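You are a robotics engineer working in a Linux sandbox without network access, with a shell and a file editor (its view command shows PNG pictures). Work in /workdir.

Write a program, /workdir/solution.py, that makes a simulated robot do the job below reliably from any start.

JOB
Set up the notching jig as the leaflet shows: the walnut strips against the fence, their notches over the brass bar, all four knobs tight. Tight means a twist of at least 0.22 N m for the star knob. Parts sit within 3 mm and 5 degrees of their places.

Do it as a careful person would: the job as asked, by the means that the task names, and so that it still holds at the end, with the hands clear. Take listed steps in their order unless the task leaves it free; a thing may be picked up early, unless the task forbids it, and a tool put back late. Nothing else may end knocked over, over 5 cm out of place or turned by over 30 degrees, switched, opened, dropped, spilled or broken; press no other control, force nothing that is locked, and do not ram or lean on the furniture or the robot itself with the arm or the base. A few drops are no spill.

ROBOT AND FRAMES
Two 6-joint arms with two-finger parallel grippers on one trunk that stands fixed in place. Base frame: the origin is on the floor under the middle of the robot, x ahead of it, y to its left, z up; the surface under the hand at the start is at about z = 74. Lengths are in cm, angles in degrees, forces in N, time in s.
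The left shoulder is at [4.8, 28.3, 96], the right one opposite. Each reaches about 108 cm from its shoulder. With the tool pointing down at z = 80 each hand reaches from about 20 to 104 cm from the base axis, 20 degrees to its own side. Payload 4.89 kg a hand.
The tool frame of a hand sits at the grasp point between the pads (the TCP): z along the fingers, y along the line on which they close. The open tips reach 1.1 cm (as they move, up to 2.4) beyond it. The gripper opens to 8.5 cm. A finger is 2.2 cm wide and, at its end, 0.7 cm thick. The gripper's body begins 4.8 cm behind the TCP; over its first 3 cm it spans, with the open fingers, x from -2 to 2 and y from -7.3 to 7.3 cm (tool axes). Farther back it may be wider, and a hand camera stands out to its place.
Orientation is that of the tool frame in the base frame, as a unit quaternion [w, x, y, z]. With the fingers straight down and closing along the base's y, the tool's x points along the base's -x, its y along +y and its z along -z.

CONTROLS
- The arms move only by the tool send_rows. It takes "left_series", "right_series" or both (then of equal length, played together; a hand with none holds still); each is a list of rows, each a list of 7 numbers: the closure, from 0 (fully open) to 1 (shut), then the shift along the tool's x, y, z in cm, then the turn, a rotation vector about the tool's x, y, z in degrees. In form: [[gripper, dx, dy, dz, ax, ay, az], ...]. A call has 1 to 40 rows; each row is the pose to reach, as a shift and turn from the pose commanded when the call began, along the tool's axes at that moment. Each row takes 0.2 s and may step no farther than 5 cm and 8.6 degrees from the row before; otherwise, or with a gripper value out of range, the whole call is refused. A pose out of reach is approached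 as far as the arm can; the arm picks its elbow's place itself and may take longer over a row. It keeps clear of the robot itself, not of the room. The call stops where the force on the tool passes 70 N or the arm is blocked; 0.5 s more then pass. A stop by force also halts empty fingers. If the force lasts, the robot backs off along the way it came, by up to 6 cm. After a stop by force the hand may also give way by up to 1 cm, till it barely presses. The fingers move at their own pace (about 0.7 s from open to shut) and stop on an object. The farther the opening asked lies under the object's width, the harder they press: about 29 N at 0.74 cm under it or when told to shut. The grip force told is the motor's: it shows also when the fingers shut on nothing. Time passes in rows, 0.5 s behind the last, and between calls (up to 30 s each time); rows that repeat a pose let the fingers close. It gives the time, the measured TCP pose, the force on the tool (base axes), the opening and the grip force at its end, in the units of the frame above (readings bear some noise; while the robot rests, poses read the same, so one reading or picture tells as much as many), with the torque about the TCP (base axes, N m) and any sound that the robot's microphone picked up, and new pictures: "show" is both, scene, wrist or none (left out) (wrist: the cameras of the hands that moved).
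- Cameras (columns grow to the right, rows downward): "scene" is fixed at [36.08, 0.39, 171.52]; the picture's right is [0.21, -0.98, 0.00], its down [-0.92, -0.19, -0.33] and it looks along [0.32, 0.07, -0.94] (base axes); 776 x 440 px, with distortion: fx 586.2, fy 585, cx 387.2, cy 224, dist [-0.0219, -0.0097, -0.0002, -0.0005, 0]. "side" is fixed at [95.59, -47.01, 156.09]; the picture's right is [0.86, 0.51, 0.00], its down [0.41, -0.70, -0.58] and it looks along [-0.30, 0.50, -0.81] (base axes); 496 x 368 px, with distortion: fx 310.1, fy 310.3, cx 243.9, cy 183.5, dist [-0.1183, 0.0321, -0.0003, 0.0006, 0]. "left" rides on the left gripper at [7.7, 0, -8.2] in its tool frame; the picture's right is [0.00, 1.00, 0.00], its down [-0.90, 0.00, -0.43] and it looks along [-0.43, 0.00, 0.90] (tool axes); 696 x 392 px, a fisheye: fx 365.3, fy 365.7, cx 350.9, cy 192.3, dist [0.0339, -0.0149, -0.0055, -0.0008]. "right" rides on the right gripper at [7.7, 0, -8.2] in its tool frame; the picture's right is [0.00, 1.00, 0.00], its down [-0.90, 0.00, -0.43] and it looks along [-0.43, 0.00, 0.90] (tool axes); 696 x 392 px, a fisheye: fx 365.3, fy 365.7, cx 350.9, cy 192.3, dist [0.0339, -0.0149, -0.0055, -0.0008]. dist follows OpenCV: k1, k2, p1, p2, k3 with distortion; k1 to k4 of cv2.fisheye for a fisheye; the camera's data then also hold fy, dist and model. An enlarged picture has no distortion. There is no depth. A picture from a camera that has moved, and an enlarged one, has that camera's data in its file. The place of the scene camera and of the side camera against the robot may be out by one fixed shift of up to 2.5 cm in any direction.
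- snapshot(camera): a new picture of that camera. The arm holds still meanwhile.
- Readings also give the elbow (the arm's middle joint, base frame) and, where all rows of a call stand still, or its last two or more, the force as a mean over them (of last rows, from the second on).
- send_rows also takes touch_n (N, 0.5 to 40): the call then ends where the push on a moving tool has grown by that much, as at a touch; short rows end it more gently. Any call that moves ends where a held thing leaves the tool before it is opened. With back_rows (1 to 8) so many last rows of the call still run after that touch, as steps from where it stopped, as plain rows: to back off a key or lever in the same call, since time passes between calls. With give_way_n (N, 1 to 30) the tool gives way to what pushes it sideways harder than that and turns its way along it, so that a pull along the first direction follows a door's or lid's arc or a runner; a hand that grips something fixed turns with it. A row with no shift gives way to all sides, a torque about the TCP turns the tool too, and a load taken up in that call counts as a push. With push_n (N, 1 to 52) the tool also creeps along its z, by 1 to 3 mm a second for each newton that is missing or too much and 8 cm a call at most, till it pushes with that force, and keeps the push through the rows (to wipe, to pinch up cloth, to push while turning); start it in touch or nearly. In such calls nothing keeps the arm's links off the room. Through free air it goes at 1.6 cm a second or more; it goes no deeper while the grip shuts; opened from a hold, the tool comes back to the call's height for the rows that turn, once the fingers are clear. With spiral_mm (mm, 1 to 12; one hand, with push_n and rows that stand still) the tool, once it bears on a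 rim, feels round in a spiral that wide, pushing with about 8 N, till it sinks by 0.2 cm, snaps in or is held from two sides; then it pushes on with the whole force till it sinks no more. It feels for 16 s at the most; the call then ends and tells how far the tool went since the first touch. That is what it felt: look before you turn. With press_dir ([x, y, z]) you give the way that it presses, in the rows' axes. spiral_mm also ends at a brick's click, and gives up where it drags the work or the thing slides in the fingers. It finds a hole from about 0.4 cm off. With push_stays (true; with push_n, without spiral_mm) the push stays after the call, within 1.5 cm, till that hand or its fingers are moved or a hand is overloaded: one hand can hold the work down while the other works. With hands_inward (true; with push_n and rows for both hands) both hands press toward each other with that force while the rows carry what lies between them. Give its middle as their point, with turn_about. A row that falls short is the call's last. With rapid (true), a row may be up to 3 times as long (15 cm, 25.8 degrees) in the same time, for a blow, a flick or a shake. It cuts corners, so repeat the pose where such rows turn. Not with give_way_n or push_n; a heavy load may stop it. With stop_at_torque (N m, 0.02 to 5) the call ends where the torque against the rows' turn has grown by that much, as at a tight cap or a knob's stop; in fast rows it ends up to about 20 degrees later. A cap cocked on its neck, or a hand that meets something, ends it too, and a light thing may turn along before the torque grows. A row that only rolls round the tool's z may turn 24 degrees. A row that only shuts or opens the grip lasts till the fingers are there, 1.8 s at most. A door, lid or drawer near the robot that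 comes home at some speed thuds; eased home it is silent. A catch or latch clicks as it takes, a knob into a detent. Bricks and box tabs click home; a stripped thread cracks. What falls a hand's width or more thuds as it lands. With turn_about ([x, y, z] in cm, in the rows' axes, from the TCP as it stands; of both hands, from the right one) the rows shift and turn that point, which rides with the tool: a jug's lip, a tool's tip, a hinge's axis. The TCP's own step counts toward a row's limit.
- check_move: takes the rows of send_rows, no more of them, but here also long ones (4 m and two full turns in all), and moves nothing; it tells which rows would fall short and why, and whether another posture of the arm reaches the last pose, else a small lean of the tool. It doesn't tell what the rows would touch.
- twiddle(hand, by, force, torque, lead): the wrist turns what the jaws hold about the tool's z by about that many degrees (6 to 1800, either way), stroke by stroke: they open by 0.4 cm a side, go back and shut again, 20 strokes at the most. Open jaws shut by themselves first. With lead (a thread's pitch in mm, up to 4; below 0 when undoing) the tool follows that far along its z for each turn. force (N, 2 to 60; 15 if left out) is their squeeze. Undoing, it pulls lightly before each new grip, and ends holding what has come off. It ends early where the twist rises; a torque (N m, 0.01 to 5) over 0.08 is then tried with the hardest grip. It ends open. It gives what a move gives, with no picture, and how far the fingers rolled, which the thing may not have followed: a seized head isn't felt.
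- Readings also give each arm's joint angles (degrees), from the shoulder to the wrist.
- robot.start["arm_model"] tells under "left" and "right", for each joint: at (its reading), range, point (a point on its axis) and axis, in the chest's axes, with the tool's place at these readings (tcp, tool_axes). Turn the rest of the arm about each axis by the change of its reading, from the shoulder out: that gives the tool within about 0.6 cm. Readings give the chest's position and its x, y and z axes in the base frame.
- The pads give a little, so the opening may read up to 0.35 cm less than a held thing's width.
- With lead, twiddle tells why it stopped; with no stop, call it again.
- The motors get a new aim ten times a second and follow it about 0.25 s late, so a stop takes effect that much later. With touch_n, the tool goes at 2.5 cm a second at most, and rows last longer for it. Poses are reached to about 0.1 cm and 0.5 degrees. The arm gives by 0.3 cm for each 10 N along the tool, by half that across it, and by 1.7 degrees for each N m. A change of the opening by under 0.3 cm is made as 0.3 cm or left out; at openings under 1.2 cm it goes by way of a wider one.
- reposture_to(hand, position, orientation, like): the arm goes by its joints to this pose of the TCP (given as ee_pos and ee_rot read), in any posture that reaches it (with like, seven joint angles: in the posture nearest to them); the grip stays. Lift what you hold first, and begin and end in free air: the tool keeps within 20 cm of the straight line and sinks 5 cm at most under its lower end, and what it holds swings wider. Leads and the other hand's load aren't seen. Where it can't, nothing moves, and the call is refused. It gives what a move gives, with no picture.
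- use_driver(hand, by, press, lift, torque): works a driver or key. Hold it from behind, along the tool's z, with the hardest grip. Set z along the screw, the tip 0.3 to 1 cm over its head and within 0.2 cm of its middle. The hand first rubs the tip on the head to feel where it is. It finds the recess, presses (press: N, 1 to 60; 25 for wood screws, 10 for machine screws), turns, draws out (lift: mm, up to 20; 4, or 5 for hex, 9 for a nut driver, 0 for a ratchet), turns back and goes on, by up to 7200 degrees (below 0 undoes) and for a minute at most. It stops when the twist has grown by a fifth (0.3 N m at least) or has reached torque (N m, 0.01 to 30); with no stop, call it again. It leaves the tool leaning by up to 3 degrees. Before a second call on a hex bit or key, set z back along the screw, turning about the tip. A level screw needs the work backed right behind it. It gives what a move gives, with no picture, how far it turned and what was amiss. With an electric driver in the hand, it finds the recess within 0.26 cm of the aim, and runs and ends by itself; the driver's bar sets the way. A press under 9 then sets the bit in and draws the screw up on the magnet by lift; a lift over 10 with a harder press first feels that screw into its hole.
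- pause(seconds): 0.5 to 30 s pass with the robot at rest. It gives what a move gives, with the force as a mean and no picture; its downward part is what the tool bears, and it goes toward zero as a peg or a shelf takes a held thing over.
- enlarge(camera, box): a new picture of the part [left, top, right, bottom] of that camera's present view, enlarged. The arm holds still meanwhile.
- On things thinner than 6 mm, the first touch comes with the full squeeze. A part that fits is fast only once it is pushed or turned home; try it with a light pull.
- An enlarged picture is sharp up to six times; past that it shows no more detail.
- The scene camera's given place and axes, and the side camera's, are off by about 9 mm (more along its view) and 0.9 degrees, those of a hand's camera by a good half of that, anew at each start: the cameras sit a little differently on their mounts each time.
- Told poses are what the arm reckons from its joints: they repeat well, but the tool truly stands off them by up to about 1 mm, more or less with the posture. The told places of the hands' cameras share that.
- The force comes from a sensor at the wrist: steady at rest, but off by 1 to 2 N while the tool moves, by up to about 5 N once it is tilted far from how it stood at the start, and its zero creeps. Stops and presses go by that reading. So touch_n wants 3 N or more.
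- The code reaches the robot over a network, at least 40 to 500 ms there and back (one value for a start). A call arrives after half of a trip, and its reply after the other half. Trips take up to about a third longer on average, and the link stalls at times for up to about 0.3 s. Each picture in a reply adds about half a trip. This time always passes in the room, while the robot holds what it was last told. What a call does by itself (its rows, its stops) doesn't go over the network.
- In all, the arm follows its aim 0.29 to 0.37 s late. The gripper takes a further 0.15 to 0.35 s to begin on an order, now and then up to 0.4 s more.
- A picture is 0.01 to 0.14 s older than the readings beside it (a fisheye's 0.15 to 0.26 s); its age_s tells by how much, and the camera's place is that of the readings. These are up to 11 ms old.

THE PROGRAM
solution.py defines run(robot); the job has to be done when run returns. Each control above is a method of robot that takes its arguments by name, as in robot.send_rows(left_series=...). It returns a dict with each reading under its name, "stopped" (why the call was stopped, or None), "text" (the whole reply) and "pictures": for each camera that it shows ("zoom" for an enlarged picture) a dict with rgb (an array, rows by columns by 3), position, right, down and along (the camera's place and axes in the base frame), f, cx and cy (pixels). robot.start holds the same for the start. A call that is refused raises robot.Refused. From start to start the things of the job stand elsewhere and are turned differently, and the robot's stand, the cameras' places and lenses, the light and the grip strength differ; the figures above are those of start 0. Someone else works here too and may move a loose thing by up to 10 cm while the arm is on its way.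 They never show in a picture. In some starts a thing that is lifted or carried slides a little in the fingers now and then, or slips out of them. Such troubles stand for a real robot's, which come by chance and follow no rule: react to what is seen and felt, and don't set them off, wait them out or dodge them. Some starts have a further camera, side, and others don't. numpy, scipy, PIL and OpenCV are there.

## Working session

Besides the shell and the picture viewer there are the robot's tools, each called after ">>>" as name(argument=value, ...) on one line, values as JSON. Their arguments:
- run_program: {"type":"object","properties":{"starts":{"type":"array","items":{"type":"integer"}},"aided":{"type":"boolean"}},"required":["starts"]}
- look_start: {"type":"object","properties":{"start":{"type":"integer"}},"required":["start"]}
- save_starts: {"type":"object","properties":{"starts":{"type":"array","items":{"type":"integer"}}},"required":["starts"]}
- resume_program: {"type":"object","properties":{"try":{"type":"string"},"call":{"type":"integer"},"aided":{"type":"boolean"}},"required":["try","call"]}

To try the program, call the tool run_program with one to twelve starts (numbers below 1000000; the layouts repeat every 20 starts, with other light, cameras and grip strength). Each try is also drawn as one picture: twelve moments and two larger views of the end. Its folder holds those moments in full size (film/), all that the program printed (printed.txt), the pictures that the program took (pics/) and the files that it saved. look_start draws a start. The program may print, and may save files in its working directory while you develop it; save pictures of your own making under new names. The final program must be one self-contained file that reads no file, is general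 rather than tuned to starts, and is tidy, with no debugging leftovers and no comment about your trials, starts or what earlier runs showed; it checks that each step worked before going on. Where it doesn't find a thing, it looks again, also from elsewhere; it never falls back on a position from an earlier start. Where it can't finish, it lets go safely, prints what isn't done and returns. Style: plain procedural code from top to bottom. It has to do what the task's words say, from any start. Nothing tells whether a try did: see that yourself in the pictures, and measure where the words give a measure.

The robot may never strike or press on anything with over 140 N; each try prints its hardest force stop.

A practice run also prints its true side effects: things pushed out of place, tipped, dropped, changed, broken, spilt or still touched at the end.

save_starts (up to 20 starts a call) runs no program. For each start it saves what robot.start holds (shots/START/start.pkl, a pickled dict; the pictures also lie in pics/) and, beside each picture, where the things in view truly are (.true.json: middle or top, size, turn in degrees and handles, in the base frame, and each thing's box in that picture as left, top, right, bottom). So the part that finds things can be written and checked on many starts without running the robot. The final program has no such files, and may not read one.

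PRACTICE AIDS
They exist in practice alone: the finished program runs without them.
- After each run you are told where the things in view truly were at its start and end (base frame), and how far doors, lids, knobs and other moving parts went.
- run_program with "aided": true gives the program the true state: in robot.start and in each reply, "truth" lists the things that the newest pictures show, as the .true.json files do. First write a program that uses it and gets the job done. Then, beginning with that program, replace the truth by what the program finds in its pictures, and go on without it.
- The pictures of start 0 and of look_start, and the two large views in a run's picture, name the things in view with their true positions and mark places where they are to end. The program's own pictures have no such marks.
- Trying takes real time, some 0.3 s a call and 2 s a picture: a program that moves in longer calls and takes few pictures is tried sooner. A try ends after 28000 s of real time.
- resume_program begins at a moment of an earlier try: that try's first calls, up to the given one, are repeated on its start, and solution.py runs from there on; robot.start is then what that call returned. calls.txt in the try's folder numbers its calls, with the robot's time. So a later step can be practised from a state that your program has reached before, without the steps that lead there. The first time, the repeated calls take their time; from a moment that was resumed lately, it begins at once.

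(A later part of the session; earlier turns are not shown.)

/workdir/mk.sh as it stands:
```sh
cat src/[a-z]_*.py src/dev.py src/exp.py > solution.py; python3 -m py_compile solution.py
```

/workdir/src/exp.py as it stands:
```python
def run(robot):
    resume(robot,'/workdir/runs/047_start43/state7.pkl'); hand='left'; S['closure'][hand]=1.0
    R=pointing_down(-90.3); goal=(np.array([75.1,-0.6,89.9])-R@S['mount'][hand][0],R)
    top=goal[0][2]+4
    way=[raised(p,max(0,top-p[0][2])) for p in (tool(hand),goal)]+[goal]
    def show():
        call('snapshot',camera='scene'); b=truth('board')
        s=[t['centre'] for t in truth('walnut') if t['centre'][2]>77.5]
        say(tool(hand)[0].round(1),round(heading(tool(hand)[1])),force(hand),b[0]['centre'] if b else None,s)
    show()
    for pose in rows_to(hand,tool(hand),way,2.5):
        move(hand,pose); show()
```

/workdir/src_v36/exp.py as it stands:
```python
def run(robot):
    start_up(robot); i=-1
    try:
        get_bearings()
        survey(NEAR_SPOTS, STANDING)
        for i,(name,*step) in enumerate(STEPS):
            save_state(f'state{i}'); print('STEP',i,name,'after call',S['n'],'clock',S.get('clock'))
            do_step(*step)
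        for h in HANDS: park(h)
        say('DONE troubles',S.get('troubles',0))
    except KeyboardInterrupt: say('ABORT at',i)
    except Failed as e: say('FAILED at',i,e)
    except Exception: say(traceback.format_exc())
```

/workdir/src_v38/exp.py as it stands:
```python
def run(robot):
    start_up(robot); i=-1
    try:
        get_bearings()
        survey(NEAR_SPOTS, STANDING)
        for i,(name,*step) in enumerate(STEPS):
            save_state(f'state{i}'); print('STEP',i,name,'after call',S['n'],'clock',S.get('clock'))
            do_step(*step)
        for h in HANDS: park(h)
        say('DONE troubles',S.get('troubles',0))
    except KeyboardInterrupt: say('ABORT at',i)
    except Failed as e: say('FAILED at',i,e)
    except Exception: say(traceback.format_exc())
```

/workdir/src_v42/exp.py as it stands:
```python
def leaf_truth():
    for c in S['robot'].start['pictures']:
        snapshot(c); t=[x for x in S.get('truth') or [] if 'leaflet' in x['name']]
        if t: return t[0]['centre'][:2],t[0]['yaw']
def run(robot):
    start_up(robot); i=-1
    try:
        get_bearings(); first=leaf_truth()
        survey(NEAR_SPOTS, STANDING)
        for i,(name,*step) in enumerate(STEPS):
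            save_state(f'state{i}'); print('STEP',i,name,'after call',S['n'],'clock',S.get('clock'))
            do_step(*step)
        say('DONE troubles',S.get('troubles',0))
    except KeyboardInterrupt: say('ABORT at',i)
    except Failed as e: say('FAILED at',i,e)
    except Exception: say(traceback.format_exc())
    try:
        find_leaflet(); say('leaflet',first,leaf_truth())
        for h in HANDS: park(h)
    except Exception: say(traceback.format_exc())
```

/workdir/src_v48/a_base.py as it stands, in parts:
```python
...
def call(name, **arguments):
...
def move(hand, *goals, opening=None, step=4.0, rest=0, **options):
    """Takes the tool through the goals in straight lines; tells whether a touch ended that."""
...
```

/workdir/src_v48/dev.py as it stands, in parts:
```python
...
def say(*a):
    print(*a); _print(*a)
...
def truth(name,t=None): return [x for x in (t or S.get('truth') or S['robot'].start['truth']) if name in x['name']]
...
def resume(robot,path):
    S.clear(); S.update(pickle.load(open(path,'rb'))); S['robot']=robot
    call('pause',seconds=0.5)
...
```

>>> resume_program(try="runs/049_start203", call=336, aided=true)

```text
start 203: the program crashed; ended at 927 s after 13 calls; force stops 0; side effects: none; picture: runs/050_start203/film.png
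truly, at the start (base frame, cm): notching board middle [75.5, -12.2, 77.3], turned -90.0 degrees; pine fence middle [58.3, -11.9, 75.6], turned -73.0 degrees; brass index bar middle [57.5, 13.3, 75.5], turned 0.0 degrees; walnut strip middle [78.7, 21.8, 75.0], turned 0.0 degrees; walnut strip middle [74.5, 15.6, 75.7], turned 0.0 degrees; walnut strip middle [74.5, 12.0, 75.7], turned 0.0 degrees; walnut strip middle [74.5, 8.4, 75.7], turned 0.0 degrees; hold-down arm middle [62.7, -34.8, 74.8], turned -123.0 degrees; hold-down arm middle [53.5, -39.5, 74.8], turned 1.0 degrees; star knob middle [74.9, -34.9, 75.2], turned -78.0 degrees; star knob middle [75.2, -44.7, 75.2], turned -93.0 degrees; star knob middle [81.7, -33.4, 75.2], turned -101.0 degrees; star knob middle [86.7, -42.6, 75.2], turned 10.0 degrees; corner peg middle [66.7, -68.0, 76.2], turned -90.0 degrees
truly, at the end (base frame, cm): notching board middle [75.4, -12.3, 77.3], turned -90.0 degrees; pine fence middle [81.0, -12.3, 77.6], turned 90.0 degrees; brass index bar middle [75.8, -12.3, 76.0], turned 90.0 degrees; walnut strip middle [77.2, -12.3, 77.0], turned -90.0 degrees; walnut strip middle [74.4, 4.7, 74.3], turned -2.0 degrees; walnut strip middle [77.9, -12.3, 77.0], turned -90.0 degrees; walnut strip middle [78.6, -12.3, 77.0], turned -90.0 degrees; hold-down arm middle [62.7, -34.8, 74.8], turned -123.0 degrees; hold-down arm middle [53.5, -39.5, 74.8], turned 1.0 degrees; star knob middle [81.0, -23.5, 80.4], turned -99.0 degrees; star knob middle [75.2, -44.7, 75.2], turned -93.0 degrees; star knob middle [81.1, -1.1, 80.4], turned -85.0 degrees; star knob middle [86.7, -42.6, 75.2], turned 10.0 degrees; leaflet middle [96.8, -17.1, 87.3], turned -95.0 degrees; corner peg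 middle [66.7, -68.0, 76.2], turned -90.0 degrees; corner peg middle [71.2, -68.0, 76.2], turned -90.0 degrees
[70.5 15.5 80. ] 0 [ 0.6 -0.8 -0.6] [75.4, -12.3, 77.3] [[74.5, 15.6, 77.7]]
[70.5 15.5 82. ] 0 [ 0.2 -0.3 -0.4] [75.4, -12.3, 77.3] [[74.6, 15.6, 79.6]]
[70.5 15.5 83.9] 0 [-0.3  0.5 -0.7] [75.4, -12.3, 77.3] [[74.5, 15.6, 81.6]]
[70.5 15.5 85.8] 0 [ 0.4 -0.6 -0.6] [75.4, -12.3, 77.3] [[74.5, 15.6, 83.5]]
[70.8 13.6 85.8] -8 [0.  0.  0.1] [75.4, -12.3, 77.3] [[74.8, 13.1, 83.5]]
[71.3 11.6 85.9] -15 [ 0.3 -0.3 -0.3] [75.4, -12.3, 77.3] [[75.2, 10.6, 83.5]]
Traceback (most recent call last):
  File "solution.py", line 1824, in run
    move(hand,pose); show()
    ~~~~^^^^^^^^^^^
  File "solution.py", line 194, in move
    if send(hand, rows, **options):
       ~~~~^^^^^^^^^^^^^^^^^^^^^^^
  File "solution.py", line 178, in send
    raise Failed("the %s hand was stopped: %s" % (hand, why))
<run_path>.Failed: the left hand was stopped: stopped in row 2 (left hand): the held thing left the tool; the commanded pose is now the measured one
```

```bash
cd /workdir; cp final_v48.py solution.py
```

```text
(no output)
```

```bash
cd /workdir; python3 - <<'E'
s=open('src/exp.py').read()
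s=s[:s.index('    for pose in rows_to')]+"    say('touched',move(hand,*way,step=2.5,rest=2,touch_n=3)); show()\n"
open('src/exp.py','w').write(s)
E
sh mk.sh
```

```text
(no output)
```

>>> resume_program(try="runs/049_start203", call=336, aided=true)

```text
start 203: the program ran to its end; ended at 934 s after 4 calls; force stops 0; side effects: notch strip1 is still touched; picture: runs/051_start203/film.png
truly, at the start (base frame, cm): notching board middle [75.5, -12.2, 77.3], turned -90.0 degrees; pine fence middle [58.3, -11.9, 75.6], turned -73.0 degrees; brass index bar middle [57.5, 13.3, 75.5], turned 0.0 degrees; walnut strip middle [78.7, 21.8, 75.0], turned 0.0 degrees; walnut strip middle [74.5, 15.6, 75.7], turned 0.0 degrees; walnut strip middle [74.5, 12.0, 75.7], turned 0.0 degrees; walnut strip middle [74.5, 8.4, 75.7], turned 0.0 degrees; hold-down arm middle [62.7, -34.8, 74.8], turned -123.0 degrees; hold-down arm middle [53.5, -39.5, 74.8], turned 1.0 degrees; star knob middle [74.9, -34.9, 75.2], turned -78.0 degrees; star knob middle [75.2, -44.7, 75.2], turned -93.0 degrees; star knob middle [81.7, -33.4, 75.2], turned -101.0 degrees; star knob middle [86.7, -42.6, 75.2], turned 10.0 degrees; corner peg middle [66.7, -68.0, 76.2], turned -90.0 degrees
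truly, at the end (base frame, cm): notching board middle [75.4, -12.3, 77.3], turned -90.0 degrees; pine fence middle [81.0, -12.3, 77.6], turned 90.0 degrees; brass index bar middle [75.8, -12.3, 76.0], turned 90.0 degrees; walnut strip middle [77.2, -12.3, 77.0], turned -90.0 degrees; walnut strip middle [75.0, -12.4, 79.6], turned -91.0 degrees; walnut strip middle [77.9, -12.3, 77.0], turned -90.0 degrees; walnut strip middle [78.6, -12.3, 77.0], turned -90.0 degrees; hold-down arm middle [62.7, -34.8, 74.8], turned -123.0 degrees; hold-down arm middle [53.5, -39.5, 74.8], turned 1.0 degrees; star knob middle [81.0, -23.5, 80.4], turned -99.0 degrees; star knob middle [75.2, -44.7, 75.2], turned -93.0 degrees; star knob middle [81.1, -1.1, 80.4], turned -85.0 degrees; star knob middle [86.7, -42.6, 75.2], turned 10.0 degrees; leaflet middle [96.8, -17.1, 87.3], turned -95.0 degrees; corner peg middle [66.7, -68.0, 76.2], turned -90.0 degrees; corner peg middle [71.2, -68.0, 76.2], turned -90.0 degrees
[70.5 15.5 80. ] 0 [ 0.6 -0.8 -0.7] [75.4, -12.3, 77.3] [[74.5, 15.6, 77.7]]
touched False
[75.  -8.3 81.9] -91 [ 0.4 -0.5  0.6] [75.4, -12.3, 77.3] [[75.0, -12.4, 79.6]]
```

```bash
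cd /workdir; cp final_v48.py solution.py
```

```text
(no output)
```

```bash
cd /workdir; cat > src/exp.py <<'E'
def run(robot):
    say(robot.start.get('text','')[:900])
    resume(robot,'/workdir/runs/047_start43/state7.pkl'); call('snapshot',camera='scene'); call('snapshot',camera='left')
    for t in truth('walnut')+truth('board'): say(t['name'],t['centre'],t['yaw'],t['tilt'])
E
sh mk.sh
```

```text
(no output)
```

>>> resume_program(try="runs/049_start203", call=337, aided=true)

```text
start 203: the program ran to its end; ended at 923 s after 3 calls; force stops 0; side effects: notch strip1 is still touched; picture: runs/052_start203/film.png
truly, at the start (base frame, cm): notching board middle [75.5, -12.2, 77.3], turned -90.0 degrees; pine fence middle [58.3, -11.9, 75.6], turned -73.0 degrees; brass index bar middle [57.5, 13.3, 75.5], turned 0.0 degrees; walnut strip middle [78.7, 21.8, 75.0], turned 0.0 degrees; walnut strip middle [74.5, 15.6, 75.7], turned 0.0 degrees; walnut strip middle [74.5, 12.0, 75.7], turned 0.0 degrees; walnut strip middle [74.5, 8.4, 75.7], turned 0.0 degrees; hold-down arm middle [62.7, -34.8, 74.8], turned -123.0 degrees; hold-down arm middle [53.5, -39.5, 74.8], turned 1.0 degrees; star knob middle [74.9, -34.9, 75.2], turned -78.0 degrees; star knob middle [75.2, -44.7, 75.2], turned -93.0 degrees; star knob middle [81.7, -33.4, 75.2], turned -101.0 degrees; star knob middle [86.7, -42.6, 75.2], turned 10.0 degrees; corner peg middle [66.7, -68.0, 76.2], turned -90.0 degrees
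truly, at the end (base frame, cm): notching board middle [75.4, -12.3, 77.3], turned -90.0 degrees; pine fence middle [81.0, -12.3, 77.6], turned 90.0 degrees; brass index bar middle [75.8, -12.3, 76.0], turned 90.0 degrees; walnut strip middle [77.2, -12.3, 77.0], turned -90.0 degrees; walnut strip middle [75.0, -12.4, 79.4], turned -90.0 degrees; walnut strip middle [77.9, -12.3, 77.0], turned -90.0 degrees; walnut strip middle [78.6, -12.3, 77.0], turned -90.0 degrees; hold-down arm middle [62.7, -34.8, 74.8], turned -123.0 degrees; hold-down arm middle [53.5, -39.5, 74.8], turned 1.0 degrees; star knob middle [81.0, -23.5, 80.4], turned -99.0 degrees; star knob middle [75.2, -44.7, 75.2], turned -93.0 degrees; star knob middle [81.1, -1.1, 80.4], turned -85.0 degrees; star knob middle [86.7, -42.6, 75.2], turned 10.0 degrees; leaflet middle [96.8, -17.1, 87.3], turned -95.0 degrees; corner peg middle [66.7, -68.0, 76.2], turned -90.0 degrees; corner peg middle [71.2, -68.0, 76.2], turned -90.0 degrees
clock: 921.4
left_ee_pos: [74.97, -8.37, 81.74]
left_ee_rot: [-0.001, 0.708, 0.706, -0.002]
left_contact_force: [0.0, 0.6, 0.1]
left_mean force: [0.07, 0.11, -0.06]
left_torque: [-0.1, -0.01, 0.0]
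left_finger_gap: 0.69
left_finger_force: 34.5
left_joint angles: [27.0, 60.1, 0.0, 46.7, 106.6, 89.8, -63.0]
left_elbow: [38.5, 24.63, 117.18]
right_ee_pos: [49.91, -45.89, 103.94]
right_ee_rot: [0.0, 0.0, 1.0, -0.001]
right_contact_force: [-0.2, 0.3, 0.0]
right_mean force: [-0.1, 0.26, 0.17]
right_torque: [-0.02, -0.02, 0.03]
right_finger_gap: 4.72
right_finger_force: 0.1
right_joint angles: [-22.7, -8.0, 0.0, 112.7, 104.7, 90.1, -22.7]
right_elbow: [0.81, -39.1, 138.09]
left joints allow a turn about the tool's z of: [110.0, -230.0]
chest position: [0.01, -0.01, 96.0]
chest axes: [[1.0, 0.0, 0.0], [0.0, 1.0, 0.0], [0.0, 0.0, 1.0]]
walnut strip [77.2, -12.3, 77.0] -90.0 0
walnut strip [75.0, -12.4, 79.4] -90.0 0
walnut strip [77.9, -12.3, 77.0] -90.0 0
walnut strip [78.6, -12.3, 77.0] -90.0 0
notching board [75.4, -12.3, 77.3] -90.0 0
```

```bash
cd /workdir; cp final_v48.py solution.py
```

```text
(no output)
```

```bash
cd /workdir; cmp solution.py runs/049_start200/solution.py && cmp solution.py runs/048_start210/solution.py && echo "solution.py is the tested program"; python3 -m py_compile solution.py; grep -c "" solution.py; grep -n "open(\|pickle\|truth\|#dev" solution.py; for f in runs/04[89]_*/printed.txt; do echo "$(dirname $f | cut -d_ -f2) done=$(grep -c 'jig is set up' $f) slips=$(grep -c 'left the tool' $f) other=$(grep Trouble $f | grep -vc 'left the tool')"; done | column -c 160
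```

```text
solution.py is the tested program
1718bash: column: command not found
```

```bash
cd /workdir; cat runs/04[89]_*/printed.txt | sed 's/stopped in row.*: the held thing left the tool.*/slip/; s/left hand\|right hand/hand/' | sort | uniq -c; grep -l 'left the tool' runs/04[89]_*/printed.txt | wc -l
```

```text
     20 The jig is set up.
      1 Trouble: the fingers missed the bar.
     13 Trouble: the hand was stopped: slip
      2 Trouble: the knob is no longer where it was seen.
      1 Trouble: the strip is no longer where it was seen.
6
```

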